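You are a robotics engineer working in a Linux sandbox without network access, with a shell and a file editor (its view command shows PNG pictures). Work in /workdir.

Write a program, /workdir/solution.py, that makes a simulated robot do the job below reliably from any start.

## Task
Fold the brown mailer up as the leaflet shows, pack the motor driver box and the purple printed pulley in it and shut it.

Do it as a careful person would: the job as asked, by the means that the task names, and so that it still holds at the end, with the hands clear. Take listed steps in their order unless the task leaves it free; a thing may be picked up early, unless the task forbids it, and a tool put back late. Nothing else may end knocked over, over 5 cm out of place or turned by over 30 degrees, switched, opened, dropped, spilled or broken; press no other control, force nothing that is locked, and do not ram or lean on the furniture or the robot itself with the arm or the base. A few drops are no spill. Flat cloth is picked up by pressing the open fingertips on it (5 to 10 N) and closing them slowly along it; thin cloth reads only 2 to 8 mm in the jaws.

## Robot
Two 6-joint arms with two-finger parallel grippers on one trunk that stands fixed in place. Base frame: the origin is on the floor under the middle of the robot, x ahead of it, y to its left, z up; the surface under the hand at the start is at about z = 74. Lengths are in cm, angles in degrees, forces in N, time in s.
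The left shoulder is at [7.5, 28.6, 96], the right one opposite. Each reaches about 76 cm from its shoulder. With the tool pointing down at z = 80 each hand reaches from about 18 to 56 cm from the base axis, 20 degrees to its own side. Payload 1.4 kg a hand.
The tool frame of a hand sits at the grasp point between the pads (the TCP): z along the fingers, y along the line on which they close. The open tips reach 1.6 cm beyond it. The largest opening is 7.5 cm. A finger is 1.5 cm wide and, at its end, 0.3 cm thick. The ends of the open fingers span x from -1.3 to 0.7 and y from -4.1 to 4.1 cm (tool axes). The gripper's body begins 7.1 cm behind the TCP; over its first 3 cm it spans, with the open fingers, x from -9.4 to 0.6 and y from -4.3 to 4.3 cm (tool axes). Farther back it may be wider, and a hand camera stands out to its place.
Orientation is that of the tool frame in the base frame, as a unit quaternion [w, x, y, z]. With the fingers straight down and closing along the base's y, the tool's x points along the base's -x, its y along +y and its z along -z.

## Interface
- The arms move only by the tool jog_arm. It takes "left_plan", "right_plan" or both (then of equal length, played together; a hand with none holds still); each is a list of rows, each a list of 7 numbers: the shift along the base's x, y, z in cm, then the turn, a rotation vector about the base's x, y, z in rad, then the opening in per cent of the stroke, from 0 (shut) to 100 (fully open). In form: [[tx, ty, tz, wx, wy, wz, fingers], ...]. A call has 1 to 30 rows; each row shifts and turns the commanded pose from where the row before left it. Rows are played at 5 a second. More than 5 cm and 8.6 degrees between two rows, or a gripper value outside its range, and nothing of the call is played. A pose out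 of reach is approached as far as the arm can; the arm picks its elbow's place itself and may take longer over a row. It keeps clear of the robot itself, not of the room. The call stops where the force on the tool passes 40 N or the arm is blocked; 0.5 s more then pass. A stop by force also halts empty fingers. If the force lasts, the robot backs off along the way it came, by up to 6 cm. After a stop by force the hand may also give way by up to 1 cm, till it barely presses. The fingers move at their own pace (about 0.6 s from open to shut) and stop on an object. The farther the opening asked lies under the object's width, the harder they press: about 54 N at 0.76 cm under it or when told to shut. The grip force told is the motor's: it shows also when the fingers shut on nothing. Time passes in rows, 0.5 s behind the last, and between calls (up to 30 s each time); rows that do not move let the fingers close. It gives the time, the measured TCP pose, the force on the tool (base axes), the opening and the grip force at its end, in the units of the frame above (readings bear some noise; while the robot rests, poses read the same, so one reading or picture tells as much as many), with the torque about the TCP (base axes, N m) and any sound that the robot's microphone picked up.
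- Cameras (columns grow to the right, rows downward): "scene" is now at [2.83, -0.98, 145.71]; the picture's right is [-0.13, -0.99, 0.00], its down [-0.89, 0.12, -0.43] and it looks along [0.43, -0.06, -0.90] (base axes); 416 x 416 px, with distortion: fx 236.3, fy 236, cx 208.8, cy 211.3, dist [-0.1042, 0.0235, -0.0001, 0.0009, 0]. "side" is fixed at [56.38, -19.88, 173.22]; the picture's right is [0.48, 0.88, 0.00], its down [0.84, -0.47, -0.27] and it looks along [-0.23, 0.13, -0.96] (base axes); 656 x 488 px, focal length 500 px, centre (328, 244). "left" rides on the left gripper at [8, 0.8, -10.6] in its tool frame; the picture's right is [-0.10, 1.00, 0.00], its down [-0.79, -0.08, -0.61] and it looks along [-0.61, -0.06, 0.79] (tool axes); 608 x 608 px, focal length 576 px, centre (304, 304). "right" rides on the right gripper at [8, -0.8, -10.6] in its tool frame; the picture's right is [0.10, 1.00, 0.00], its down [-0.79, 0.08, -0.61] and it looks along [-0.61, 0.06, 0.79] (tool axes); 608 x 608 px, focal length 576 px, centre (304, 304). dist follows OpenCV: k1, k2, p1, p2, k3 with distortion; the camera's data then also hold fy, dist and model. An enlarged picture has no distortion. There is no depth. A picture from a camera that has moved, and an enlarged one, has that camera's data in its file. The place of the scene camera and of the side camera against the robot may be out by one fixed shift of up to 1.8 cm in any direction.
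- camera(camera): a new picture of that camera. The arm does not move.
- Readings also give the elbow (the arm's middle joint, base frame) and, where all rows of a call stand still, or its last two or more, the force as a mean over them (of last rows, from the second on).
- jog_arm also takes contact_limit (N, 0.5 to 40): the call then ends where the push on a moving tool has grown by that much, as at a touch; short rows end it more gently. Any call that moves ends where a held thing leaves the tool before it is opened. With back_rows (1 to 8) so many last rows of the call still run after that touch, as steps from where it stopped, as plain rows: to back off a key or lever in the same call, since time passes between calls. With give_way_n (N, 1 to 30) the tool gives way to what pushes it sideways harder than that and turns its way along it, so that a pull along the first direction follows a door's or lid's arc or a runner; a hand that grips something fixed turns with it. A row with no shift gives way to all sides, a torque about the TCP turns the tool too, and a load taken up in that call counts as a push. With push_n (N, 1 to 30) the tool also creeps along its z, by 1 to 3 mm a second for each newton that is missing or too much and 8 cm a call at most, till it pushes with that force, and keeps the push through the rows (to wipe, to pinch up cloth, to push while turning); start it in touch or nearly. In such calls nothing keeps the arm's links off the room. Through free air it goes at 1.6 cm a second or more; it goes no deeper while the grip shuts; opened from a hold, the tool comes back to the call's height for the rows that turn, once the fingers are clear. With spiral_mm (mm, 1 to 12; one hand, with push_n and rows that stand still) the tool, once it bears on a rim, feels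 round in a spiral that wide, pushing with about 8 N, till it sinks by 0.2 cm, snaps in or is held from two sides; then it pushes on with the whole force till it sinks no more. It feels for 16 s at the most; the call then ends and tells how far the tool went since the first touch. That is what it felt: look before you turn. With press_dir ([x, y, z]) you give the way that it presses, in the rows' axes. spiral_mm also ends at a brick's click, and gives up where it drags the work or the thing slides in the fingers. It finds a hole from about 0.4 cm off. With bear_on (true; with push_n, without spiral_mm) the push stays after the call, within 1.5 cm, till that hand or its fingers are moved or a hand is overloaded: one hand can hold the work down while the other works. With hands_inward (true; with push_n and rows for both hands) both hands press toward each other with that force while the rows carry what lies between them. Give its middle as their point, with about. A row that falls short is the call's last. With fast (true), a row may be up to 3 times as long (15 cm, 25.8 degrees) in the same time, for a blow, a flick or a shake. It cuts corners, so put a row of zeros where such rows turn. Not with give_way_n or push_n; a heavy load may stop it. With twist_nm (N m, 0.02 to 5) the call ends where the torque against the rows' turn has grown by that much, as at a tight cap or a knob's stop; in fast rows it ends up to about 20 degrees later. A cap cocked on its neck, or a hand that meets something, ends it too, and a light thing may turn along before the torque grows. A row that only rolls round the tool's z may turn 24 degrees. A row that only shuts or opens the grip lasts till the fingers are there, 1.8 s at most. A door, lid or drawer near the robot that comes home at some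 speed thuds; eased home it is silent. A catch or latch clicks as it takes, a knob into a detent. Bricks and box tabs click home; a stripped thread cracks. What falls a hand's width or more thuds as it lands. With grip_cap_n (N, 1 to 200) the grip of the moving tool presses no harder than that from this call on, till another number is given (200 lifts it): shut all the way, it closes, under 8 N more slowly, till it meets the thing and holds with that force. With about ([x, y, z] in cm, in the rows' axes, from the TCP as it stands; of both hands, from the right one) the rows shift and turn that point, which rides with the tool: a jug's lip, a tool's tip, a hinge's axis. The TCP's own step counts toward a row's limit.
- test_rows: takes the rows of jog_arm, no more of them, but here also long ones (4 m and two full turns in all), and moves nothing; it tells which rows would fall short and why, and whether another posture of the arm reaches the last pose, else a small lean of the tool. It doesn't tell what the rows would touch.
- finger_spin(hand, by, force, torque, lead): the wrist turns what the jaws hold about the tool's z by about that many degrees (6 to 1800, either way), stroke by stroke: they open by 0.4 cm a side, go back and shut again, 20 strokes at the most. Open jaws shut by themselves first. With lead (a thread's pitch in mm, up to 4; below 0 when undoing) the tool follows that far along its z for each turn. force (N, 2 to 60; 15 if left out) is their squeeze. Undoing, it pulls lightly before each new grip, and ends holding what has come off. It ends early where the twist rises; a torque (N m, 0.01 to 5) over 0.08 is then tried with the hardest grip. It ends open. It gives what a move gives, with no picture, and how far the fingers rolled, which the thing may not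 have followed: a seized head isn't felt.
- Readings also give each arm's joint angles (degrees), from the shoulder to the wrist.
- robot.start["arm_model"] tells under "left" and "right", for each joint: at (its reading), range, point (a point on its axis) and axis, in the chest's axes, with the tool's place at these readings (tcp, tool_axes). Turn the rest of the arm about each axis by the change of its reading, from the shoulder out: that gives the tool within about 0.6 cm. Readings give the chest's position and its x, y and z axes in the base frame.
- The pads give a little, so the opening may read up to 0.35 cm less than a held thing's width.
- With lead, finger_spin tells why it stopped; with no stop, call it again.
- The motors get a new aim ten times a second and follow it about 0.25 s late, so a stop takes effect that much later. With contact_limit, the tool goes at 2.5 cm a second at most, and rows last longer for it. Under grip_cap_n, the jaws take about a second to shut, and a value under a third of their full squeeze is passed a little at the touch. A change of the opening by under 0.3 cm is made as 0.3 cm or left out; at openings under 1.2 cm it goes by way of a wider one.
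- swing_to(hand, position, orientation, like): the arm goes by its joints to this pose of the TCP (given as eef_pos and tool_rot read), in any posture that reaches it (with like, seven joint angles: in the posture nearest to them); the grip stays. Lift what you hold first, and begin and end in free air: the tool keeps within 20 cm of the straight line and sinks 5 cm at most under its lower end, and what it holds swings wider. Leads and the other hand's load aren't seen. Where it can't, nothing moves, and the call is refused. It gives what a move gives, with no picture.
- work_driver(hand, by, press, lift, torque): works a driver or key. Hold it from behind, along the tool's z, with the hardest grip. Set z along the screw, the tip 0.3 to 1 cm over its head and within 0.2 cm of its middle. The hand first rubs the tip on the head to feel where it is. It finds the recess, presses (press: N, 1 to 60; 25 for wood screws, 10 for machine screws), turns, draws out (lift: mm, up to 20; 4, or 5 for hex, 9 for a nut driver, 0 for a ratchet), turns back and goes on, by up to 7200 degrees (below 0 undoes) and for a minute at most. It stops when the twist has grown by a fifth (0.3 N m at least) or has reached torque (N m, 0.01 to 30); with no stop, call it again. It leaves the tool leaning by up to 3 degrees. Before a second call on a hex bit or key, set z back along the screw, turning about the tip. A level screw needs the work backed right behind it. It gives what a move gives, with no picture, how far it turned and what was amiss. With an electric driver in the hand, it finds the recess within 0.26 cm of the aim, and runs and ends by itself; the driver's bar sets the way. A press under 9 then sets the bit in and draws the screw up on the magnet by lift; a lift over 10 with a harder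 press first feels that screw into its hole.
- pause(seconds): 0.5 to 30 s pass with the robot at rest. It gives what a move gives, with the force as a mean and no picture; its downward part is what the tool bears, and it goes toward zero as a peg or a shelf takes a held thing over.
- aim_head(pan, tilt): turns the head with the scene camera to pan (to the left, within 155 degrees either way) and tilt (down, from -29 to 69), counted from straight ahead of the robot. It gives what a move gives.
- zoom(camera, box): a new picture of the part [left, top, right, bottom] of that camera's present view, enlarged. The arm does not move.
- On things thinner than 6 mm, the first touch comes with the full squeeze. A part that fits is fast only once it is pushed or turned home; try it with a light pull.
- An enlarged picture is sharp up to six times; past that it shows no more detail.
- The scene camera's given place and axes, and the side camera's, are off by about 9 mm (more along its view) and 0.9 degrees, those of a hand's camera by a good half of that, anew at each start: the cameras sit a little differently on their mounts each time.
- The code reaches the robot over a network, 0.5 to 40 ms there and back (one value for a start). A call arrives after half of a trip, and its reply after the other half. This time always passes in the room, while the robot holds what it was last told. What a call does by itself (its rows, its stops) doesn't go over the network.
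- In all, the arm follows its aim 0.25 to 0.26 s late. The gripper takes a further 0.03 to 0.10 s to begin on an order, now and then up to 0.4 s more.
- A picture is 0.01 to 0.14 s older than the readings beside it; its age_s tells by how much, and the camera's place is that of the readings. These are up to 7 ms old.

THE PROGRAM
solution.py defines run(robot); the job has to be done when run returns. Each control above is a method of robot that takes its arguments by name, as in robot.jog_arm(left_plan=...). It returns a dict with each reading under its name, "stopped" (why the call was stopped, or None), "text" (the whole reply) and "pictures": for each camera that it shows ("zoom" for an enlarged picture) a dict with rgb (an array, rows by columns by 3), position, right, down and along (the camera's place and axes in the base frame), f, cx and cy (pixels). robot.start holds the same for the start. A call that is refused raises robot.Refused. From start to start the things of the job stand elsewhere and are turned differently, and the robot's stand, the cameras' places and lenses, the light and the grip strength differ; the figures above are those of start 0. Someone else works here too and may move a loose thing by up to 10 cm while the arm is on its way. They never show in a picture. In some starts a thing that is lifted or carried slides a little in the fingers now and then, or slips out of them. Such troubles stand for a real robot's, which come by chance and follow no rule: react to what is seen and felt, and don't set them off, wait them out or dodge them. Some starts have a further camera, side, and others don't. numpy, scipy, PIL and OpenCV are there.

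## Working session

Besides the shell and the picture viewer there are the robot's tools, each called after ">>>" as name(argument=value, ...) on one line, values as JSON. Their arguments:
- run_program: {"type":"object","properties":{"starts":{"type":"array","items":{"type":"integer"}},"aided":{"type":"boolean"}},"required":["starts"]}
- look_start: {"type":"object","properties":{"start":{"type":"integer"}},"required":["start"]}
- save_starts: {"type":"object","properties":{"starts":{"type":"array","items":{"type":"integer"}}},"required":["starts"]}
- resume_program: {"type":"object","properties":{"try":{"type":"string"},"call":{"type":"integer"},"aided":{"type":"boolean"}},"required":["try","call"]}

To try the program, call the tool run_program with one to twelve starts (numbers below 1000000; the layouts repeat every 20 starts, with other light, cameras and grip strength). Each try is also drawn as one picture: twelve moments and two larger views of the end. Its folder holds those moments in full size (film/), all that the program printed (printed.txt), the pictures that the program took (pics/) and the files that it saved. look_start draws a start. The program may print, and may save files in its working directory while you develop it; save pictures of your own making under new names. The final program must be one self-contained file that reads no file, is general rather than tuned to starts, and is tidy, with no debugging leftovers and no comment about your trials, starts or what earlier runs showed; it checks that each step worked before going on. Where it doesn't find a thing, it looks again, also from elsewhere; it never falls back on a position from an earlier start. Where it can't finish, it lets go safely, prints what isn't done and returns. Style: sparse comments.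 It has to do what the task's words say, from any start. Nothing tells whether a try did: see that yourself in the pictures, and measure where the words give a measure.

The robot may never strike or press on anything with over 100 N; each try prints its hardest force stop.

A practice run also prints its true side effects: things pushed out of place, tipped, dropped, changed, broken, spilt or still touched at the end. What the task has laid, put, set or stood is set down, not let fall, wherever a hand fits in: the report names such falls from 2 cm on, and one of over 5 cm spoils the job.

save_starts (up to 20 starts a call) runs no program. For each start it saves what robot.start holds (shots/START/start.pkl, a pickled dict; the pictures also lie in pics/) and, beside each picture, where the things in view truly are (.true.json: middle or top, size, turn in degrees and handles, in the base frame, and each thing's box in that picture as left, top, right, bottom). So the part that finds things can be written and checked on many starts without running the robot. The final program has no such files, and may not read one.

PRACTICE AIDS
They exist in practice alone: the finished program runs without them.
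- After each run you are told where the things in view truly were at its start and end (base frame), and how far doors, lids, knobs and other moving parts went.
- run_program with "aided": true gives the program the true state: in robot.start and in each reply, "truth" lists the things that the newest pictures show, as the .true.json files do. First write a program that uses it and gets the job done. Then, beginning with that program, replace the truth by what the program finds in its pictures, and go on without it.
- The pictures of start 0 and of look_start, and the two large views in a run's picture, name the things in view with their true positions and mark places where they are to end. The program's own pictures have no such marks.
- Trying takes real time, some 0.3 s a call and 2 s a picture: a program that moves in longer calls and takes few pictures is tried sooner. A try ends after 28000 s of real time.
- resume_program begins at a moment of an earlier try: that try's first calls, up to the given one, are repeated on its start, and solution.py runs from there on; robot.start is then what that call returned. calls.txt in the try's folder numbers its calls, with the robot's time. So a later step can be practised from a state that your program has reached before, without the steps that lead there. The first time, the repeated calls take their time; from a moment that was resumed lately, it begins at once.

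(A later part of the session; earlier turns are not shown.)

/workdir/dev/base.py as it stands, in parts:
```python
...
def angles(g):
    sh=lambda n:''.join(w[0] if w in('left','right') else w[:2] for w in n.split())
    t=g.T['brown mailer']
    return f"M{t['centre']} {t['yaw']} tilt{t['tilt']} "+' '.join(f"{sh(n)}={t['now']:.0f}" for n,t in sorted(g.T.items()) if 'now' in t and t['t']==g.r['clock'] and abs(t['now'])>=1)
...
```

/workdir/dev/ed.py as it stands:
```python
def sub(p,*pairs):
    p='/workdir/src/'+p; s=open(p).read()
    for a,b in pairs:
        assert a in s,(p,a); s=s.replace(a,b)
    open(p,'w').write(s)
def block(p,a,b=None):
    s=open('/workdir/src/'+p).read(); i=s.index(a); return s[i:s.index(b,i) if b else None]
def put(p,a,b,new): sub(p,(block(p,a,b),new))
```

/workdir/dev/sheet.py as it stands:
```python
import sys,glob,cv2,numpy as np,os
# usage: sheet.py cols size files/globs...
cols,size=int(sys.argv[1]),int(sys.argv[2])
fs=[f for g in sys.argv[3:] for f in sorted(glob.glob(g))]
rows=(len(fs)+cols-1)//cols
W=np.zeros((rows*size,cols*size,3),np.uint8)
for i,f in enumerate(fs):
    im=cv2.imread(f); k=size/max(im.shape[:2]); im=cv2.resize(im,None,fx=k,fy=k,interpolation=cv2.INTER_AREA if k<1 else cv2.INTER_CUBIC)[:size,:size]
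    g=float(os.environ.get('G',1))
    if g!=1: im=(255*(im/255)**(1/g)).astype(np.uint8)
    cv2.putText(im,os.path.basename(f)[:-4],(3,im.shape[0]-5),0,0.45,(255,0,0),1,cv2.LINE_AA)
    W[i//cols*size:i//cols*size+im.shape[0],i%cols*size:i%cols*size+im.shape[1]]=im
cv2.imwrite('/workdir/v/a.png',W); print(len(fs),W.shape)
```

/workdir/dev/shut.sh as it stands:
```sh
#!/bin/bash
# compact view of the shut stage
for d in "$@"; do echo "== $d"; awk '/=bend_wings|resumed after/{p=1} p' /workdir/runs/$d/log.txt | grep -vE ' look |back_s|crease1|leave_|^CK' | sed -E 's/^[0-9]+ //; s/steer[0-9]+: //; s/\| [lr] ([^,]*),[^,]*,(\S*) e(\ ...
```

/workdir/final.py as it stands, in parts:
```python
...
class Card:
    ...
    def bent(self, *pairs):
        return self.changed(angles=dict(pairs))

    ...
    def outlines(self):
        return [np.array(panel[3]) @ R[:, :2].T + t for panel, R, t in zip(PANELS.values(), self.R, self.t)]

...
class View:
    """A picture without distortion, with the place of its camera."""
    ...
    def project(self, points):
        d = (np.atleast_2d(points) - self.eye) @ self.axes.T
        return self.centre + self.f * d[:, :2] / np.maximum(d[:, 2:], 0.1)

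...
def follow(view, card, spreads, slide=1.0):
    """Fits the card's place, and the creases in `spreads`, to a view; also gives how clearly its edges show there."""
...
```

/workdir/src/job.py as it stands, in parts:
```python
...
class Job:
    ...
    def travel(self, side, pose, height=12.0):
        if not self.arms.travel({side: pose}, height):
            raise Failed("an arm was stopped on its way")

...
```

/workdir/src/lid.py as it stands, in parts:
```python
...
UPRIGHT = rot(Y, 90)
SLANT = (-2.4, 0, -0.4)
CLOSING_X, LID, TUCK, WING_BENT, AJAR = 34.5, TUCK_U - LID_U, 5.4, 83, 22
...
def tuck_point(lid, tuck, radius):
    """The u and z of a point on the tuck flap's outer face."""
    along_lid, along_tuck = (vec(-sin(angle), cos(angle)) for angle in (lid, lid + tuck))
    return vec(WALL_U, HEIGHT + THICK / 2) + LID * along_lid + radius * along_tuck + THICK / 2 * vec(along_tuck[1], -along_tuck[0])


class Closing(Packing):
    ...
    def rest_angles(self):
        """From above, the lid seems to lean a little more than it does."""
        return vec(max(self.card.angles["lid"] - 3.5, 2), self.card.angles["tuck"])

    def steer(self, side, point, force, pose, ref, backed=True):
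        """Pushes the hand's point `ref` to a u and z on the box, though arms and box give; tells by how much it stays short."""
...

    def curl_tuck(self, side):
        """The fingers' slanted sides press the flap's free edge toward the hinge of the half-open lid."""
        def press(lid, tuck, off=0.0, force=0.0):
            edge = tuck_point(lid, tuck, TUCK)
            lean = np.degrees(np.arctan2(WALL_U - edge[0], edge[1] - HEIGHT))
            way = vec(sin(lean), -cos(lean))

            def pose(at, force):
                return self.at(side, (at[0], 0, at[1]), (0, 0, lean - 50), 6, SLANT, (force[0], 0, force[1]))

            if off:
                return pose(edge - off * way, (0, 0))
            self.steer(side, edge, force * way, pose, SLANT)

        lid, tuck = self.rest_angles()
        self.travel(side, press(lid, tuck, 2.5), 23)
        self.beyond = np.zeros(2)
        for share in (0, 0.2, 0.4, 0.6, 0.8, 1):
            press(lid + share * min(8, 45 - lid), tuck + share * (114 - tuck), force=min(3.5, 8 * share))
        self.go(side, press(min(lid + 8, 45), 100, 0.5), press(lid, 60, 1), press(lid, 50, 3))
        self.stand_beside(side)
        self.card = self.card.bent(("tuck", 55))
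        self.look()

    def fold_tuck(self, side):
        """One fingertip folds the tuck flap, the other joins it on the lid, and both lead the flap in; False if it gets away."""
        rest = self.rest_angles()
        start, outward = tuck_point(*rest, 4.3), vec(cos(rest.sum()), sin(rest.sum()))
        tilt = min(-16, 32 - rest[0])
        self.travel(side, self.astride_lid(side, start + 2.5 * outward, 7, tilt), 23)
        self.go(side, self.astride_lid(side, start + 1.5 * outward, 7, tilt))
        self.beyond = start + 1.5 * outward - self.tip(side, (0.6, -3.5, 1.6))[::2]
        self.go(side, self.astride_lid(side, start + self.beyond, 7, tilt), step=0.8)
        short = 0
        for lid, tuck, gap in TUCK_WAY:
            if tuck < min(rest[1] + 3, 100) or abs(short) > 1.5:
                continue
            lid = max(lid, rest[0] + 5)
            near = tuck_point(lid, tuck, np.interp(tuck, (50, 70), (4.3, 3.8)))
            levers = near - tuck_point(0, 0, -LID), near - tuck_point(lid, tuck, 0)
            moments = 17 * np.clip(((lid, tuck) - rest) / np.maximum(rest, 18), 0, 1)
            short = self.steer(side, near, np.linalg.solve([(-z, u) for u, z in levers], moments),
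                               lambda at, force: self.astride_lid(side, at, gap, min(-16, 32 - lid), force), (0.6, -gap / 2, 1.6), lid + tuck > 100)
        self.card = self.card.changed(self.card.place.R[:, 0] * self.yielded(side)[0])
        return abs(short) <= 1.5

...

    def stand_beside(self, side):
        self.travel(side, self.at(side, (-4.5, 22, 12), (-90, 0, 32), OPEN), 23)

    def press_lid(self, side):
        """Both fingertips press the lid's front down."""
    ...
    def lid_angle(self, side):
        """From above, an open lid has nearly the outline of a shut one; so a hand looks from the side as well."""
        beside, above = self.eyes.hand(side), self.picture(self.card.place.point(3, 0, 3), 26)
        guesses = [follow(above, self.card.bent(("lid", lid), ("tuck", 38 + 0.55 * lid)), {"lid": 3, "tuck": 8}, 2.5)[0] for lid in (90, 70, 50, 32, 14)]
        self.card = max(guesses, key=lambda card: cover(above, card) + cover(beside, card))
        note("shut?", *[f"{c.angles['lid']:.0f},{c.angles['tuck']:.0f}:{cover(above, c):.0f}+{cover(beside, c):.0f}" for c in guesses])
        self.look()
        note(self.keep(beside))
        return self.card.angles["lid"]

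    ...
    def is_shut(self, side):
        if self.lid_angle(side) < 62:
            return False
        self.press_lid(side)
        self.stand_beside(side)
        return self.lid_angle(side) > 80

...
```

>>> resume_program(try="100_start215", call=376, aided=true)

```text
start 215: the program ran to its end; ended at 596 s after 34 calls; force stops 0; side effects: none; picture: runs/105_start215/film.png
truly, at the start (base frame, cm): brown mailer middle [39.2, -10.5, 74.1], turned -90.0 degrees; motor driver box middle [55.6, 24.6, 74.9], turned -13.0 degrees; brown mailer inside top [39.6, -10.5, 74.3], turned -90.0 degrees; purple printed pulley middle [57.1, -39.5, 74.8], turned 163.0 degrees; brown mailer left inner wall middle [39.2, 8.4, 74.1], turned to 0.0 degrees (shut 90.0, open 0.0); brown mailer left wall top middle [39.2, 5.1, 74.1], turned to 0.0 degrees (shut 90.0, open 0.0); brown mailer left front ear middle [31.0, 0.9, 74.1], turned to -0.0 degrees (shut 90.0, open 0.0); brown mailer left outer wall middle [39.2, 1.8, 74.1], turned to -0.0 degrees (shut 90.0, open 0.0); brown mailer left back ear middle [47.4, 0.9, 74.1], turned to 0.0 degrees (shut 90.0, open 0.0); brown mailer front wall middle [30.9, -10.5, 74.1], turned to 0.0 degrees (shut 90.0, open 0.0); brown mailer back wall middle [47.5, -10.4, 74.1], turned to -0.0 degrees (shut 90.0, open 0.0); brown mailer left lid wing middle [55.8, -0.1, 74.1], turned to 0.0 degrees (shut 90.0, open 0.0); brown mailer right inner wall middle [39.2, -29.3, 74.1], turned to 0.0 degrees (shut 90.0, open 0.0); brown mailer lid middle [55.7, -10.4, 74.1], turned to -0.0 degrees (shut 90.0, open 0.0); brown mailer right wall top middle [39.2, -26.0, 74.1], turned to 0.0 degrees (shut 90.0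, open 0.0); brown mailer right front ear middle [31.0, -21.8, 74.1], turned to -0.0 degrees (shut 90.0, open 0.0)
truly, at the end (base frame, cm): brown mailer middle [34.9, 0.2, 74.1], turned -90.0 degrees; motor driver box middle [36.0, 3.9, 75.2], turned -1.0 degrees; brown mailer inside top [35.3, 0.2, 74.3], turned -90.0 degrees; purple printed pulley middle [35.3, -3.1, 75.1], turned 178.0 degrees; brown mailer left lid wing middle [34.7, 8.5, 81.5], turned to 88.0 degrees (shut 90.0, open 0.0); brown mailer left wall top middle [35.0, 9.3, 80.1], turned to 80.7 degrees (shut 90.0, open 0.0); brown mailer right wall top middle [34.9, -8.8, 80.1], turned to 80.9 degrees (shut 90.0, open 0.0); brown mailer right lid wing middle [34.7, -8.0, 81.5], turned to 88.0 degrees (shut 90.0, open 0.0); brown mailer left front ear middle [32.0, 9.3, 76.9], turned to 89.5 degrees (shut 90.0, open 0.0); brown mailer left outer wall middle [35.0, 9.6, 77.1], turned to 89.6 degrees (shut 90.0, open 0.0); brown mailer right outer wall middle [34.9, -9.1, 77.1], turned to 89.6 degrees (shut 90.0, open 0.0); brown mailer left inner wall middle [35.0, 8.9, 77.3], turned to 98.5 degrees (shut 90.0, open 0.0); brown mailer right inner wall middle [34.9, -8.4, 77.3], turned to 98.3 degrees (shut 90.0, open 0.0); brown mailer right front ear middle [31.9, -8.8, 76.9], turned to 89.5 degrees (shut 90.0, open 0.0); brown mailer right back ear middle [37.9, -8.8, 76.9], turned to 89.5 degrees (shut 90.0, open 0.0); brown mailer tuck flap middle [29.3, 0.3, 86.5], turned to 32.4 degrees (shut 90.0, open 0.0)
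truly, parts that move: brown mailer left inner wall turns from 90 (shut) to 0 (open) degrees: 0 at the start, 0 to 98.5 on the way, 98.5 at the end; brown mailer left wall top turns from 90 (shut) to 0 (open) degrees: 0 at the start, 0 to 80.7 on the way, 80.7 at the end; brown mailer left front ear turns from 90 (shut) to 0 (open) degrees: -0 at the start, -0 to 89.5 on the way, 89.5 at the end; brown mailer left outer wall turns from 90 (shut) to 0 (open) degrees: -0 at the start, -0 to 89.6 on the way, 89.6 at the end; brown mailer left back ear turns from 90 (shut) to 0 (open) degrees: 0 at the start, 0 to 89.5 on the way, 89.5 at the end; brown mailer front wall turns from 90 (shut) to 0 (open) degrees: 0 at the start, 0 to 91.3 on the way, 91 at the end; brown mailer back wall turns from 90 (shut) to 0 (open) degrees: -0 at the start, -0 to 91.3 on the way, 91 at the end; brown mailer left lid wing turns from 90 (shut) to 0 (open) degrees: 0 at the start, 0 to 88.9 on the way, 88 at the end
```

```bash
cd /workdir/dev && N=40 ./shut.sh 105_start215; grep ^CK ../runs/105_start215/log.txt; echo none > until
```

```text
== 105_start215
resumed after bend_wings 376
fold_t172: r4.1,-1.1 (3.2,20.3 F3,-1,1) 
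fold_t174: r4.4,-0.3 (2.4,20.1 F3,-1,1)
M34.6,0.1,0 lid=11 tuck=51 r4.6,-0.2 (-1.0,18.5 F4,-1,2) <- miss -0.21 -0.44 beyond 0.11 0.24
lid=16 tuck=61 r4.7,-0.2 (-2.5,17.1 F2,-2,2) <- miss -0.24 -0.35 beyond -0.01 0.07
lid=24 tuck=66 r4.6,-0.2 (-3.9,15.5 F2,-1,3) <- miss 0.04 0. beyond 0.01 0.07
lid=31 r4.6,-0.2 (-5.0,14.3 F1,-1,2) <- miss 0.03 -0.04 beyond 0.02 0.05
lid=38 r4.6,-0.1 (-5.9,13.1 F1,-1,3) <- miss -0.01 -0.15 beyond 0.02 -0.03
lid=46 r4.6,-0.2 (-6.8,11.5 F4,-4,2) <- miss 0.16 0.01 beyond 0.1 -0.02
M34.7,0.1,0 lid=55 r4.6,-0.2 (-7.5,9.7 F1,-1,2) <- miss 0.23 0.24 beyond 0.22 0.1 
M34.7,0.0,0 lid=60 r4.6,-0.3 (-7.8,8.5 F1,-2,2) <- miss 0.16 -0.13 beyond 0.3 0.04
M34.8,0.0,1 lid=69 r4.6,-0.3 (-8.1,6.7 F-1,-0,5) <- miss 0.17 0.09 beyond 0.38 0.08
press_193: M35.6,0.3,0 lid=85 tuck=59 (-5.1,5.9 F-3,1,6) f+/lid*@0
press_194: M35.2,0.3,-1 tuck=38 (-5.4,6.5 F-3,2,2) f+/lid*@0
press_195: lid=87 tuck=27 (-5.5,6.2 F-2,3,16) f+/lid*@0
press_196: M35.2,0.3,0 (-5.0,6.6 F0,-3,0) f+/lid*@0
=botch: M34.9,0.2,0 back=91? front=91? Lwing=88 lid=52? Rwing=88 tuck=29? 

CK botch call 410 clock 596 real 84
```

>>> resume_program(try="105_start215", call=410, aided=true)

```text
start 215: the program ran to its end; ended at 692 s after 85 calls; force stops 0; side effects: post box back is still touched; picture: runs/106_start215/film.png
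truly, at the start (base frame, cm): brown mailer middle [39.2, -10.5, 74.1], turned -90.0 degrees; motor driver box middle [55.6, 24.6, 74.9], turned -13.0 degrees; brown mailer inside top [39.6, -10.5, 74.3], turned -90.0 degrees; purple printed pulley middle [57.1, -39.5, 74.8], turned 163.0 degrees; brown mailer left inner wall middle [39.2, 8.4, 74.1], turned to 0.0 degrees (shut 90.0, open 0.0); brown mailer left wall top middle [39.2, 5.1, 74.1], turned to 0.0 degrees (shut 90.0, open 0.0); brown mailer left front ear middle [31.0, 0.9, 74.1], turned to -0.0 degrees (shut 90.0, open 0.0); brown mailer left outer wall middle [39.2, 1.8, 74.1], turned to -0.0 degrees (shut 90.0, open 0.0); brown mailer left back ear middle [47.4, 0.9, 74.1], turned to 0.0 degrees (shut 90.0, open 0.0); brown mailer front wall middle [30.9, -10.5, 74.1], turned to 0.0 degrees (shut 90.0, open 0.0); brown mailer back wall middle [47.5, -10.4, 74.1], turned to -0.0 degrees (shut 90.0, open 0.0); brown mailer left lid wing middle [55.8, -0.1, 74.1], turned to 0.0 degrees (shut 90.0, open 0.0); brown mailer right inner wall middle [39.2, -29.3, 74.1], turned to 0.0 degrees (shut 90.0, open 0.0); brown mailer lid middle [55.7, -10.4, 74.1], turned to -0.0 degrees (shut 90.0, open 0.0); brown mailer right wall top middle [39.2, -26.0, 74.1], turned to 0.0 degrees (shut 90.0, open 0.0); brown mailer right front ear middle [31.0, -21.8, 74.1], turned to -0.0 degrees (shut 90.0, open 0.0)
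truly, at the end (base frame, cm): brown mailer middle [32.6, 0.1, 74.1], turned -89.0 degrees; motor driver box middle [33.7, 3.8, 75.2], turned 1.0 degrees; brown mailer inside top [33.0, 0.1, 74.3], turned -89.0 degrees; purple printed pulley middle [33.6, -3.4, 75.1], turned -179.0 degrees; brown mailer back wall middle [38.0, 0.2, 77.1], turned to 90.1 degrees (shut 90.0, open 0.0); brown mailer lid middle [34.1, 0.1, 83.6], turned to 47.6 degrees (shut 90.0, open 0.0); brown mailer tuck flap middle [27.7, 0.0, 86.3], turned to 60.3 degrees (shut 90.0, open 0.0); brown mailer right lid wing middle [32.7, -8.2, 82.0], turned to 87.9 degrees (shut 90.0, open 0.0); brown mailer left lid wing middle [32.5, 8.4, 82.0], turned to 87.9 degrees (shut 90.0, open 0.0); brown mailer right inner wall middle [32.7, -8.6, 77.3], turned to 98.3 degrees (shut 90.0, open 0.0); brown mailer left inner wall middle [32.4, 8.7, 77.3], turned to 98.5 degrees (shut 90.0, open 0.0); brown mailer right wall top middle [32.7, -8.9, 80.1], turned to 80.9 degrees (shut 90.0, open 0.0); brown mailer left wall top middle [32.4, 9.1, 80.1], turned to 80.7 degrees (shut 90.0, open 0.0); brown mailer right outer wall middle [32.7, -9.3, 77.1], turned to 89.6 degrees (shut 90.0, open 0.0); brown mailer left outer wall middle [32.4, 9.4, 77.1], turned to 89.6 degrees (shut 90.0, open 0.0); brown mailer front wall middle [27.2, 0.0, 77.1], turned to 90.6 degrees (shut 90.0, open 0.0)
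truly, parts that move: brown mailer left inner wall turns from 90 (shut) to 0 (open) degrees: 0 at the start, 0 to 98.5 on the way, 98.5 at the end; brown mailer left wall top turns from 90 (shut) to 0 (open) degrees: 0 at the start, 0 to 80.7 on the way, 80.7 at the end; brown mailer left front ear turns from 90 (shut) to 0 (open) degrees: -0 at the start, -0 to 89.5 on the way, 89.5 at the end; brown mailer left outer wall turns from 90 (shut) to 0 (open) degrees: -0 at the start, -0 to 89.6 on the way, 89.6 at the end; brown mailer left back ear turns from 90 (shut) to 0 (open) degrees: 0 at the start, 0 to 89.5 on the way, 89.5 at the end; brown mailer front wall turns from 90 (shut) to 0 (open) degrees: 0 at the start, 0 to 91.3 on the way, 90.6 at the end; brown mailer back wall turns from 90 (shut) to 0 (open) degrees: -0 at the start, -0 to 91.3 on the way, 90.1 at the end; brown mailer left lid wing turns from 90 (shut) to 0 (open) degrees: 0 at the start, 0 to 88.9 on the way, 87.9 at the end
```

```bash
cd /workdir/dev && N=42 W=170 ./shut.sh 106_start215
```

```text
== 106_start215
resumed after botch 410
shut? 92,88:243+155 69,77:245+159 54,82:245+169 31,47:243+137 29,51:241+134
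est 55,82 true 52,32
M34.5,0.3,0 z0.3 t4 lid=49 tuck=60 r9.1,4.3 (-9.8,5.8 F-3,2,2) f+/tuck*@4 f-/tuck*@4 <- miss 1.42 0.11 beyond 0.71 0.05
M34.5,0.3,0 z0.5 t6 lid=47 tuck=70 r9.1,3.5 (-8.7,5.8 F-4,1,2) f+/tuck*@4 f-/tuck*@4 <- miss 0.61 0.12 beyond 1.01 0.11
M34.5,0.4,0 z0.6 t7 tuck=74 r9.0,3.2 (-8.3,5.9 F-4,2,2) f+/tuck*@4 f-/tuck*@4 <- miss 0.25 0.05 beyond 1.14 0.14
M34.5,0.3,0 z0.8 t10 lid=44 tuck=84 r8.8,2.9 (-7.1,5.8 F-4,3,2) f+/tuck*@4 f-/tuck*@4 <- miss -0.11 -0.13 beyond 1.08 0.07
M34.5,0.3,0 z0.9 t10 lid=39 tuck=96 r9.0,2.8 (-5.7,5.8 F-6,7,1) f+/front*@0 f+/tuck*@4 f-/front*@0 f-/tuck*@5 <- miss -0.78 -0.34 beyond 0.69 -0.1 
M34.6,0.3,0 z0.9 t10 tuck=98 r9.2,2.6 (-5.6,5.7 F-6,2,3) f+/front*@0 f+/tuck*@5 f-/front*@0 f-/tuck*@5 <- miss -0.38 -0.34 beyond 0.5 -0.27
M34.9,0.4,0 z0.6 t7 tuck=101 r10.0,2.3 (-5.8,5.2 F-5,-1,2) f+/front*@0 f+/tuck*@5 f-/front*@0 f-/tuck*@5 <- miss 0.19 0.05 beyond 0.6 -0.24
M35.3,0.4,0 z0.6 t7 tuck=103 r10.3,1.9 (-6.0,5.1 F-6,1,2) f+/front*@0 f+/tuck*@5 f-/front*@0 f-/tuck*@5 <- miss 0.76 0.18 beyond 0.98 -0.15
M35.7,0.4,-1 z0.5 t6 r10.4,1.7 (-6.0,5.0 F-6,-2,1) f+/front*@0 f+/tuck*@5 f-/front*@0 f-/tuck*@5 <- miss 0.68 0.29 beyond 1.32 -0.01
M35.9,0.5,-1 z0.6 t7 tuck=105 r10.3,1.6 (-6.0,5.2 F-8,3,2) f+/front*@0 f+/tuck*@5 f-/front*@0 f-/tuck*@5 <- miss 0.62 0.18 beyond 1.63 0.08
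M36.2,0.5,-1 z0.6 t7 lid=37 r10.2,1.5 (-6.0,5.2 F-8,2,2) f+/front*@0 f+/tuck*@5 f-/front*@0 f-/tuck*@5 <- miss 0.58 0.12 beyond 1.92 0.14
curl_t161: M35.0,0.2,0 lid=41 tuck=59 (-13.2,9.9 F1,-1,-1) 
fold_t172: M34.9,0.2,0 r7.0,1.0 (-8.3,11.5 F-0,1,2) 
fold_t174: r6.4,2.5 (-7.4,10.1 F-1,-1,0) f+/lid*@0
lid=44 r5.9,3.6 (-6.8,8.7 F-1,-0,2) f+/lid*@0 <- miss -0.38 -0.1 beyond 0.06 -0.13
r5.6,4.0 (-6.5,8.3 F-1,1,0) f+/lid0.0@0 <- miss -0.19 0. beyond -0.03 -0.12
r4.9,4.5 (-5.7,8.0 F-1,-0,1)  <- miss -0.43 -0.16 beyond -0.25 -0.2 
r4.1,4.8 (-4.9,7.8 F-1,1,2) f+/lid0.1@0 f-/tuck0.3@4 <- miss -0.57 -0.24 beyond -0.54 -0.32
M34.9,0.0,1 r3.3,4.9 (-4.0,8.2 F-0,1,2) f+/lid*@0 f-/tuck*@5 <- miss -0.91 -0.93 beyond -0.99 -0.79
M34.5,-0.2,3 lid=40 tuck=53 r1.7,5.5 (-2.8,8.4 F0,-1,3) f+/lid*@1 f+/tuck0.2@4 f-/tuck*@6 body/tuck0.3@9 <- miss -1.31 -1.32 beyond -1.65 -1.45
M34.5,-0.3,3 tuck=48 r1.1,5.4 (-2.7,8.4 F-1,2,3) f+/lid*@2 f+/tuck*@3 f-/tuck*@6 body/tuck0.1@9 <- miss -1.27 -1.35 beyond -2.28 -2.12
M34.5,-0.3,4 lid=43 r1.1,5.5 (-2.8,8.1 F-0,1,7) f+/lid*@2 f+/tuck*@3 f-/tuck*@6 body/tuck*@9 <- miss -1.12 -1.09 beyond -2.84 -2.67
M34.5,-0.4,4 r1.1,5.4 (-2.9,7.9 F2,-2,4) f+/lid*@2 f+/tuck*@4 f-/tuck*@6 body/tuck0.1@9 <- miss -1.01 -0.91 beyond -3.35 -3.12
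lid=46 tuck=46 r1.1,5.4 (-3.2,7.7 F2,1,6) f+/lid*@2 f+/tuck*@4 f-/tuck*@5 body/tuck*@9 <- miss -0.8 -0.7 beyond -3.5 -3.47
lid=49 r1.1,5.4 (-3.3,7.3 F0,-1,7) f+/lid*@2 f+/tuck*@4 f-/tuck*@5 body/tuck*@9 <- miss -0.73 -0.68 beyond -3.5 -3.5
press_193: M34.5,-0.3,3 z0.8 t9 lid=53 (-0.5,9.5 F-3,2,9) f-/tuck*@6 body/tuck0.3@9
press_194: M34.9,-0.2,2 z0.1 t2 lid=43 tuck=36 (-1.7,9.3 F-4,2,8) f+/lid*@0 f-/tuck*@6 body/tuck0.2@9
press_195: M34.8,-0.5,3 z0.5 t6 lid=46 tuck=45 (-1.1,8.7 F-3,6,16) f+/lid0.1@0 f-/tuck*@6
press_196: M34.6,-0.8,3 z0.2 t3 lid=40 (-1.0,9.2 F-3,3,6) f+/lid*@0 f-/tuck*@6 body/tuck0.1@9
 !! 453 'stopped in row 3 (left hand): the held thing left the tool; the commanded pose is now the measured one'
shut? 88,85:244+175 75,84:244+178 48,65:245+193 37,58:245+196 20,56:208+160
est 43,58 true 41,46
 !! 465 'left OOR: row 16 (row 16: the arm would meet the other arm; short by 0.6 cm and 
 !! 466 'left OOR: row 1 (row 1: the arm would meet the other arm; short by 1.5 cm and 1.
M32.2,0.0,1 tuck=49 r8.0,2.6 (-9.6,11.1 F-2,1,-0) f+/tuck*@2 f-/tuck*@2 <- miss 0.23 -0.02 beyond 0.11 -0.01
tuck=67 r8.4,1.9 (-8.8,9.8 F-0,0,1) f+/tuck*@2 f-/tuck*@2 <- miss -0.16 -0.24 beyond 0.03 -0.13
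M32.3,0.1,1 tuck=83 r8.6,1.3 (-7.8,8.3 F-1,1,2) f+/tuck*@2 f-/tuck*@2 <- miss -0.37 -0.14 beyond -0.16 -0.2 
M32.4,0.0,1 tuck=93 r8.8,0.8 (-7.2,7.3 F-2,1,1) f+/tuck*@2 f-/tuck*@2 <- miss -0.3 -0.27 beyond -0.31 -0.33
M32.5,0.1,1 lid=43 tuck=102 r9.0,0.3 (-6.6,6.1 F-1,1,2) f+/tuck*@2 f-/tuck*@3 <- miss -0.03 -0.11 beyond -0.32 -0.39
```

```bash
cd /workdir/dev && N=100 W=130 ./shut.sh 106_start215 | tail -n +43 | cut -c1-130 | head -30; ls ../runs/10[1-6]*/v/*beside.pkl; cat > t_side.py <<'E'
import sys,glob,pickle; sys.path[:0]=['/workdir/src','/workdir/dev']
from lid import *
def load(f):
    rgb,F,centre,eye,axes,c,est=pickle.load(open(f,'rb'))
    v=View(dict(f=F,cx=centre[0]+.5,cy=centre[1]+.5,position=eye,right=axes[0],down=axes[1],along=axes[2],rgb=rgb)); return v,c,est
if __name__=='__main__':
    ims=[]
    for f in sys.argv[1:]:
        v,c,est=load(f); im=v.rgb.astype(np.uint8)[...,::-1].copy()
        for o in c.outlines(): cv2.polylines(im,[np.round(v.project(o)).astype(np.int32)],True,(0,255,0),1)
        b=np.dstack([(v.brown*255).astype(np.uint8)]*3)
        ims.append(np.vstack([cv2.resize(x[::-1,::-1],(330,330),interpolation=cv2.INTER_AREA) for x in(im,b)]))
    cv2.imwrite('/workdir/v/a.png',np.hstack(ims))
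E
python3 t_side.py ../runs/106*/v/*beside.pkl $(ls ../runs/101*/v/*beside.pkl | head -1) $(ls ../runs/102*/v/*beside.pkl | head -1)
```

```text
M32.5,0.1,1 lid=43 tuck=102 r9.0,0.3 (-6.6,6.1 F-1,1,2) f+/tuck*@2 f-/tuck*@3 <- miss -0.03 -0.11 beyond -0.32 -0.39
M32.7,0.0,1 tuck=107 r9.0,0.0 (-6.2,5.6 F-2,-1,3) f+/front0.1@0 f+/tuck*@2 f-/front*@0 f-/tuck*@3 <- miss 0.52 -0.37 beyond -0.06 
curl_t161: M32.7,0.1,1 lid=48 tuck=60 (-11.6,13.4 F3,-4,-1) 
 !! 475 'left OOR: row 1 (row 1: the arm would meet the other arm; short by 0.4 cm and 0.
 !! 476 'left OOR: row 1 (row 1: the arm would meet the other arm; short by 2.1 cm and 0.
 !! 477 'left OOR: row 1 (row 1: the arm would meet the other arm; short by 2.1 cm and 0.
 !! 478 'left OOR: row 1 (row 1: the arm would meet the other arm; short by 2.2 cm and 0.
 !! 479 'left OOR: row 1 (row 1: the arm would meet the other arm; short by 2.1 cm and 0.
 !! 480 'left OOR: row 1 (row 1: the arm would meet the other arm; short by 2.1 cm and 0.
 !! 481 'left OOR: row 1 (row 1: the arm would meet the other arm; short by 2.1 cm and 0.
 !! 482 'left OOR: row 1 (row 1: the arm would meet the other arm; short by 2.1 cm and 0.
 !! 483 'left OOR: row 1 (row 1: the arm would meet the other arm; short by 2.1 cm and 0.
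 !! 484 'left OOR: row 1 (row 1: the arm would meet the other arm; short by 2.1 cm and 0.
 !! 485 'left OOR: row 1 (row 1: the arm would meet the other arm; short by 2.1 cm and 0.
 !! 486 'left OOR: row 1 (row 1: the arm would meet the other arm; short by 2.1 cm and 0.
 !! 487 'left OOR: row 1 (row 1: the arm would meet the other arm; short by 2.1 cm and 0.
 !! 488 'left OOR: row 1 (row 1: the arm would meet the other arm; short by 2.1 cm and 0.
 !! 489 'left OOR: row 1 (row 1: the arm would meet the other arm; short by 2.1 cm and 0.
 !! 490 'left OOR: row 1 (row 1: the arm would meet the other arm; short by 2.1 cm and 0.
 !! 491 'left OOR: row 1 (row 1: the arm would meet the other arm; short by 2.1 cm and 0.
 !! 492 'left OOR: row 1 (row 1: the arm would meet the other arm; short by 2.1 cm and 0.
 !! 493 'left OOR: row 1 (row 1: the arm would meet the other arm; short by 2.1 cm and 0.
 !! 494 'left OOR: row 1 (row 1: the arm would meet the other arm; short by 2.1 cm and 0.
 !! 495 'left OOR: row 1 (row 1: the arm would meet the other arm; short by 2.1 cm and 0.
FAIL shut286 close_lid267 curl_tuck162 stand_beside199 travel36 Failed('an arm was stopped on its way')
error: M32.6,0.1,1 

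../runs/101_start210/v/399_beside.pkl
../runs/101_start210/v/427_beside.pkl
../runs/101_start210/v/448_beside.pkl
../runs/101_start210/v/493_beside.pkl
../runs/101_start210/v/515_beside.pkl
../runs/102_start210/v/411_beside.pkl
../runs/102_start210/v/419_beside.pkl
../runs/106_start215/v/414_beside.pkl
../runs/106_start215/v/459_beside.pkl
```

View /workdir/v/a.png

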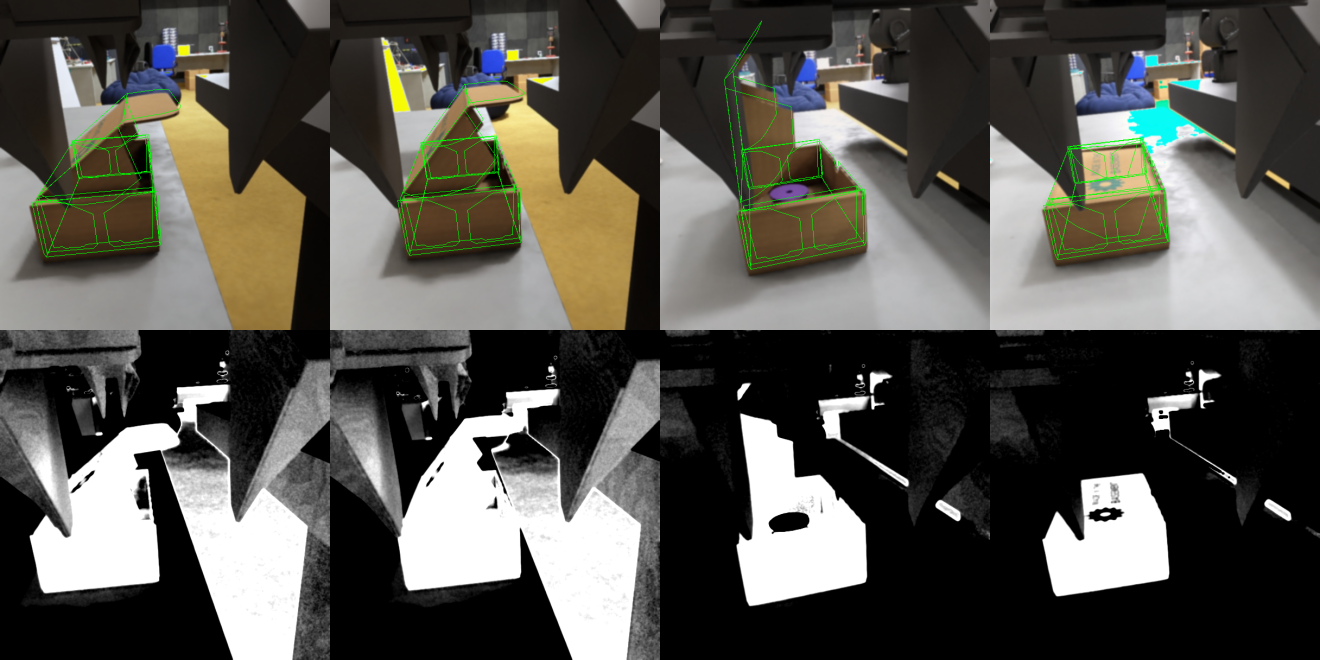

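```bash
cd /workdir && ls runs/106_start215/film | tail -3; python3 dev/sheet.py 2 520 $(ls runs/106_start215/film/*.png | tail -1) $(ls runs/102_start210/film/*.png | tail -1) >/dev/null; grep -E "^47[3-5] |!! 47[56]|!! 465" runs/106_start215/log.txt | cut -c1-260
```

```text
09_677s.png
10_692s.png
11_692s.png
   !! 465 ['left OOR: row 16 (row 16: the arm would meet the other arm; short by 0.6 cm and 
473 steer134: M32.7,0.0,1 tuck=107 r9.0,0.0 | l -6.2,-2.8,5.6 e-1.2,0.4,0.4 r1,2,-1 F-2,-1,3 w6.0 f+/front0.1@0 f+/tuck*@2 f-/front*@0 f-/tuck*@3
474 curl_t161: M32.7,0.1,1 lid=48 tuck=60 | l -11.6,-0.0,13.4 e0.2,0.2,-0.3 r1,-0,-0 F3,-4,-1 w6.0 
   !! 475 ['left OOR: row 1 (row 1: the arm would meet the other arm; short by 0.4 cm and 0.
   !! 476 ['left OOR: row 1 (row 1: the arm would meet the other arm; short by 2.1 cm and 0.
```

View /workdir/v/a.png

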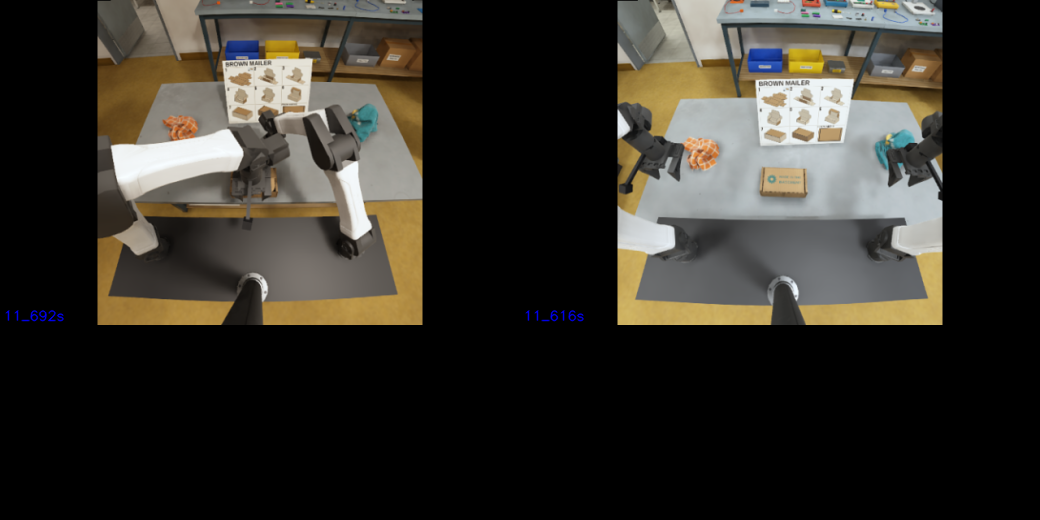

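```bash
cd /workdir/dev && python3 - <<'E'
from ed import *
put('lid.py','    def curl_tuck','    def fold_tuck','''    def curl_tuck(self, side):
        """The fingers' slanted side presses the flap's free edge toward the hinge of the half-open lid."""
        def edge(lid, tuck):
            point = tuck_point(lid, tuck, TUCK)
            lean = np.degrees(np.arctan2(WALL_U - point[0], point[1] - HEIGHT))
            return point, vec(sin(lean), -cos(lean)), lambda at, force=(0, 0), v=0: self.at(
                side, (at[0], v, at[1]), (0, 22, lean - 50), 0, SLANT, (force[0], 0, force[1]))

        def off_edge(lid, tuck, by, v=0):
            point, way, pose = edge(lid, tuck)
            return pose(point - by * way, v=v)

        lid = self.rest_angles()[0]
        self.go(side, off_edge(lid, 45, 2.5, 16), off_edge(lid, 45, 2.5), step=3)
        self.beyond = np.zeros(2)
        for share in np.linspace(0, 1, 6):
            point, way, pose = edge(lid + share * min(8, 43 - lid), 45 + share * 67)
            self.steer(side, point, min(3.5, 8 * share) * way, pose, SLANT)
        self.go(side, off_edge(min(lid + 8, 43), 100, 0.5), off_edge(lid, 60, 1), off_edge(lid, 45, 3), off_edge(lid, 45, 3, 16), step=2)
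        self.stand_beside(side, 12)
        self.lid_angle(side)
        self.card = self.card.bent(("tuck", 57))

''')
sub('lid.py',('''    def stand_beside(self, side):
        self.travel(side, self.at(side, (-4.5, 22, 12), (-90, 0, 32), OPEN), 23)
''','''    def stand_beside(self, side, height=23):
        self.travel(side, self.at(side, (-3.5, 22, 12), (-90, 0, 32), OPEN), height)
'''),('''        guesses = [follow(above, self.card.bent(("lid", lid), ("tuck", 38 + 0.55 * lid)), {"lid": 3, "tuck": 8}, 2.5)[0] for lid in (90, 70, 50, 32, 14)]
''','''        guesses = [follow(above, self.card.bent(("lid", lid), ("tuck", tuck)), {"lid": 3, "tuck": 3}, 2.5)[0] for lid, tuck in LID_RESTS]
'''),('SLANT = (','LID_RESTS = [(92, 88), (74, 100), (52, 33), (48, 60), (38, 45), (24, 38), (8, 38)]\nSLANT = ('))
sub('lid.py',('''        self.press_lid(side)
        self.stand_beside(side)''','''        self.press_lid(side)
        self.stand_beside(side, 12)'''))
E
true
```

```text
(no output)
```

>>> resume_program(try="105_start215", call=410, aided=true)

```text
start 215: the program ran to its end; ended at 683 s after 71 calls; force stops 0; side effects: post box back is still touched; picture: runs/107_start215/film.png
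truly, at the start (base frame, cm): brown mailer middle [39.2, -10.5, 74.1], turned -90.0 degrees; motor driver box middle [55.6, 24.6, 74.9], turned -13.0 degrees; brown mailer inside top [39.6, -10.5, 74.3], turned -90.0 degrees; purple printed pulley middle [57.1, -39.5, 74.8], turned 163.0 degrees; brown mailer left inner wall middle [39.2, 8.4, 74.1], turned to 0.0 degrees (shut 90.0, open 0.0); brown mailer left wall top middle [39.2, 5.1, 74.1], turned to 0.0 degrees (shut 90.0, open 0.0); brown mailer left front ear middle [31.0, 0.9, 74.1], turned to -0.0 degrees (shut 90.0, open 0.0); brown mailer left outer wall middle [39.2, 1.8, 74.1], turned to -0.0 degrees (shut 90.0, open 0.0); brown mailer left back ear middle [47.4, 0.9, 74.1], turned to 0.0 degrees (shut 90.0, open 0.0); brown mailer front wall middle [30.9, -10.5, 74.1], turned to 0.0 degrees (shut 90.0, open 0.0); brown mailer back wall middle [47.5, -10.4, 74.1], turned to -0.0 degrees (shut 90.0, open 0.0); brown mailer left lid wing middle [55.8, -0.1, 74.1], turned to 0.0 degrees (shut 90.0, open 0.0); brown mailer right inner wall middle [39.2, -29.3, 74.1], turned to 0.0 degrees (shut 90.0, open 0.0); brown mailer lid middle [55.7, -10.4, 74.1], turned to -0.0 degrees (shut 90.0, open 0.0); brown mailer right wall top middle [39.2, -26.0, 74.1], turned to 0.0 degrees (shut 90.0, open 0.0); brown mailer right front ear middle [31.0, -21.8, 74.1], turned to -0.0 degrees (shut 90.0, open 0.0)
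truly, at the end (base frame, cm): brown mailer middle [34.5, 0.1, 74.1], turned -87.0 degrees; brown mailer back wall middle [39.8, 0.4, 77.1], turned to 90.3 degrees (shut 90.0, open 0.0); brown mailer lid middle [35.7, 0.2, 83.3], turned to 52.0 degrees (shut 90.0, open 0.0); brown mailer right inner wall middle [35.0, -8.5, 77.3], turned to 98.3 degrees (shut 90.0, open 0.0); brown mailer right lid wing middle [34.8, -8.2, 81.6], turned to 88.0 degrees (shut 90.0, open 0.0); brown mailer left lid wing middle [33.8, 8.4, 81.6], turned to 88.0 degrees (shut 90.0, open 0.0); brown mailer left inner wall middle [33.9, 8.7, 77.3], turned to 98.5 degrees (shut 90.0, open 0.0); brown mailer right wall top middle [35.0, -8.9, 80.1], turned to 80.9 degrees (shut 90.0, open 0.0); brown mailer left wall top middle [33.9, 9.1, 80.1], turned to 80.7 degrees (shut 90.0, open 0.0); brown mailer right outer wall middle [35.0, -9.2, 77.1], turned to 89.6 degrees (shut 90.0, open 0.0); brown mailer left outer wall middle [33.9, 9.4, 77.1], turned to 89.6 degrees (shut 90.0, open 0.0); brown mailer front wall middle [29.1, -0.2, 77.1], turned to 90.6 degrees (shut 90.0, open 0.0); brown mailer right front ear middle [32.0, -9.1, 76.9], turned to 89.5 degrees (shut 90.0, open 0.0); brown mailer tuck flap middle [29.1, -0.2, 85.6], turned to 56.3 degrees (shut 90.0, open 0.0); mailer leaflet middle [78.6, -6.6, 87.3], turned -87.0 degrees; napkin middle [64.6, 38.8, 76.2], its own corners [[54.9, 40.8, 75.0], [59.1, 30.5, 74.1], [61.6, 31.9, 74.1], [75.3, 48.3, 74.1]], 23% lying open
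truly, parts that move: brown mailer left inner wall turns from 90 (shut) to 0 (open) degrees: 0 at the start, 0 to 98.5 on the way, 98.5 at the end; brown mailer left wall top turns from 90 (shut) to 0 (open) degrees: 0 at the start, 0 to 80.7 on the way, 80.7 at the end; brown mailer left front ear turns from 90 (shut) to 0 (open) degrees: -0 at the start, -0 to 89.5 on the way, 89.5 at the end; brown mailer left outer wall turns from 90 (shut) to 0 (open) degrees: -0 at the start, -0 to 89.6 on the way, 89.6 at the end; brown mailer left back ear turns from 90 (shut) to 0 (open) degrees: 0 at the start, 0 to 0 on the way, 0 at the end; brown mailer front wall turns from 90 (shut) to 0 (open) degrees: 0 at the start, 0 to 90.8 on the way, 90.6 at the end; brown mailer back wall turns from 90 (shut) to 0 (open) degrees: -0 at the start, -0 to 91 on the way, 90.3 at the end; brown mailer left lid wing turns from 90 (shut) to 0 (open) degrees: 0 at the start, 0 to 88.5 on the way, 88 at the end
```

```bash
cd /workdir/dev && N=42 W=150 ./shut.sh 107_start215
```

```text
== 107_start215
resumed after botch 410
shut? 95,88:243+156 73,102:243+165 54,33:244+187 50,60:244+180 42,45:243+152 27,38:231+136 11,38:164+103
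est 54,33 true 52,32
curl_t156: M34.3,0.3,0 (-12.3,10.9 F-2,4,0) 
tuck=36 r7.9,3.0 (-11.0,9.8 F-2,2,1) f+/tuck*@3 f-/tuck*@2 <- miss 0.56 0.12 beyond 0.28 0.06
M34.5,0.2,1 lid=49 tuck=50 r8.2,2.4 (-10.3,9.1 F-2,1,3) f+/tuck*@3 f-/tuck*@2 <- miss 0.47 -0.21 beyond 0.51 -0.05
M34.7,0.2,2 z0.2 t3 tuck=68 r8.0,1.4 (-9.1,8.0 F-3,0,2) f+/tuck*@2 f-/tuck*@2 <- miss 0.23 -0.11 beyond 0.63 -0.1 
M34.8,0.2,2 z0.4 t5 tuck=83 r7.9,0.6 (-8.0,7.1 F-4,1,1) f+/tuck*@2 f-/tuck*@2 <- miss 0.13 0. beyond 0.69 -0.1 
M34.9,0.3,2 z0.4 t5 lid=47 tuck=101 r8.1,-0.0 (-6.6,6.4 F-5,1,2) f+/lid0.2@6 f+/tuck*@4 f-/tuck*@3 <- miss -0.14 0.06 beyond 0.62 -0.07
M35.1,0.3,2 z1.1 t13 lid=52 tuck=105 r6.6,0.0 (-5.4,6.4 F-7,3,4) f+/lid*@5 f+/tuck*@3 f-/lid*@4 f-/tuck*@3 <- miss 0.48 -0.4 beyond 0.86 -0.27
curl_t161: M34.9,0.2,1 lid=50 tuck=54 (-13.0,11.3 F2,-3,1) 
shut? 96,88:243+155 74,100:243+163 53,33:243+177 51,60:243+186 38,45:243+150 30,40:242+142 8,38:195+107
est 51,60 true 50,54
fold_t172: M34.8,0.2,1 r4.1,-1.9 (-7.0,13.7 F0,-1,1) 
fold_t174: r3.7,-0.3 (-6.3,12.3 F0,-0,2)
lid=57 tuck=56 r3.4,-0.2 (-6.6,10.7 F0,-0,1) <- miss 0.15 0.2 beyond 0.34 0. 
tuck=58 r2.8,-0.2 (-6.1,10.6 F1,-2,2) <- miss 0.11 -0.11 beyond 0.39 -0.05
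lid=60 tuck=64 r2.4,-0.1 (-5.8,9.9 F-2,1,1) <- miss 0.23 -0.01 beyond 0.51 -0.06
M35.0,0.2,2 lid=63 tuck=71 r2.2,-0.0 (-5.5,9.3 F-3,-2,0) <- miss 0.41 0.12 beyond 0.71 0. 
M35.3,0.2,2 lid=73 tuck=54 r-0.2,-0.0 (-4.4,9.3 F-2,0,1) f-/lid0.0@0 <- miss -0.24 -0.22 beyond 0.59 -0.11
M35.0,0.1,2 lid=68 r-1.6,1.7 (-2.1,9.4 F-0,1,1) f-/lid*@0 <- miss -2.08 -0.53 beyond -0.45 -0.37
shut? 92,88:245+163 74,100:245+170 55,34:245+184 44,60:243+170 37,45:243+151 31,41:245+150 19,41:197+128
est 56,34 true 52,53
curl_t156: (-12.5,10.5 F-1,5,-1) 
M34.0,0.2,3 r8.5,1.0 (-10.8,9.2 F-2,3,0)  <- miss 0.32 0.24 beyond 0.16 0.12
M34.1,0.1,3 tuck=58 r7.8,1.3 (-9.8,8.7 F-1,-4,0) f+/tuck*@2 f-/tuck*@1 <- miss -0.15 -0.27 beyond 0.08 -0.02
M34.2,0.2,3 lid=50 tuck=72 r8.0,0.8 (-9.0,7.8 F-2,1,2) f+/tuck*@2 f-/tuck*@1 <- miss -0.1 -0.17 beyond 0.03 -0.1 
M34.3,0.2,3 tuck=84 r8.0,0.4 (-8.2,6.9 F-1,-2,0) f+/tuck*@2 f-/tuck*@1 <- miss 0.05 -0.03 beyond 0.06 -0.11
M34.5,0.3,3 tuck=95 r8.0,-0.1 (-7.4,6.2 F-2,-2,2) f+/tuck*@2 f-/tuck*@2 <- miss 0.26 0.11 beyond 0.19 -0.06
M34.7,0.3,3 z0.4 t5 lid=54 tuck=101 r6.9,-0.4 (-6.4,6.1 F-4,2,2) f+/lid*@5 f+/tuck*@3 f-/lid*@5 f-/tuck*@3 <- miss 0.76 -0.07 beyond 0.57 -0.09
M34.8,0.3,3 z1.0 t11 lid=58 r5.6,-0.3 (-5.6,6.2 F-7,3,1) f+/front0.3@0 f+/lid*@4 f+/tuck*@2 f-/front0.3@0 f-/lid*@4 f-/tuck*@2 <- miss 0.54 -0.2 beyon
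curl_t161: M34.6,0.1,3 lid=52 tuck=56 (-13.3,10.7 F0,-3,0) 
 !! 461 "left OOR: row 4 (row 4: the arm would meet the robot's body; short by 0.5 cm and
 !! 462 "left OOR: row 1 (row 1: the arm would meet the robot's body; short by 0.7 cm and
 !! 463 "left OOR: row 1 (row 1: the arm would meet the robot's body; short by 0.7 cm and
 !! 464 "left OOR: row 1 (row 1: the arm would meet the robot's body; short by 0.7 cm and
 !! 465 "left OOR: row 1 (row 1: the arm would meet the robot's body; short by 0.7 cm and
 !! 466 "left OOR: row 1 (row 1: the arm would meet the robot's body; short by 0.7 cm and
 !! 467 "left OOR: row 1 (row 1: the arm would meet the robot's body; short by 0.7 cm and
 !! 468 "left OOR: row 1 (row 1: the arm would meet the robot's body; short by 0.7 cm and
 !! 469 "left OOR: row 1 (row 1: the arm would meet the robot's body; short by 0.7 cm and
 !! 470 "left OOR: row 1 (row 1: the arm would meet the robot's body; short by 0.7 cm and
```

```bash
cd /workdir/dev && python3 - <<'E'
from ed import *
sub('lid.py',('''            return point, vec(sin(lean), -cos(lean)), lambda at, force=(0, 0), v=0: self.at(
                side, (at[0], v, at[1]), (0, 22, lean - 50), 0, SLANT, (force[0], 0, force[1]))

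        def off_edge(lid, tuck, by, v=0):
            point, way, pose = edge(lid, tuck)
            return pose(point - by * way, v=v)

        lid = self.rest_angles()[0]
        self.go(side, off_edge(lid, 45, 2.5, 16), off_edge(lid, 45, 2.5), step=3)
''','''            return point, vec(sin(lean), -cos(lean)), lambda at, force=(0, 0): self.at(
                side, (at[0], 0, at[1]), (0, 22, lean - 50), 0, SLANT, (force[0], 0, force[1]))

        def off_edge(lid, tuck, by):
            point, way, pose = edge(lid, tuck)
            return pose(point - by * way)

        lid = self.rest_angles()[0]
        aside = [self.at(side, (u, v, 15), (0, 22, 0), 0, SLANT) for u, v in ((-4, 20), (-10, 13), (-10, 7))]
        self.go(side, *aside, off_edge(lid, 45, 2), step=3)
'''),('off_edge(lid, 45, 3), off_edge(lid, 45, 3, 16), step=2)','off_edge(lid, 45, 2), *aside[::-1], step=2)'),
('self.card.angles["lid"] - 3.5, 2)','self.card.angles["lid"] - 2.5, 2)'),
('            lid = max(lid, rest[0] + 5)\n','            lid = max(lid, rest[0] + np.interp(tuck, (40, 55, 75, 90), (5, 14, 13, 4)))\n'))
E
true
```

```text
(no output)
```

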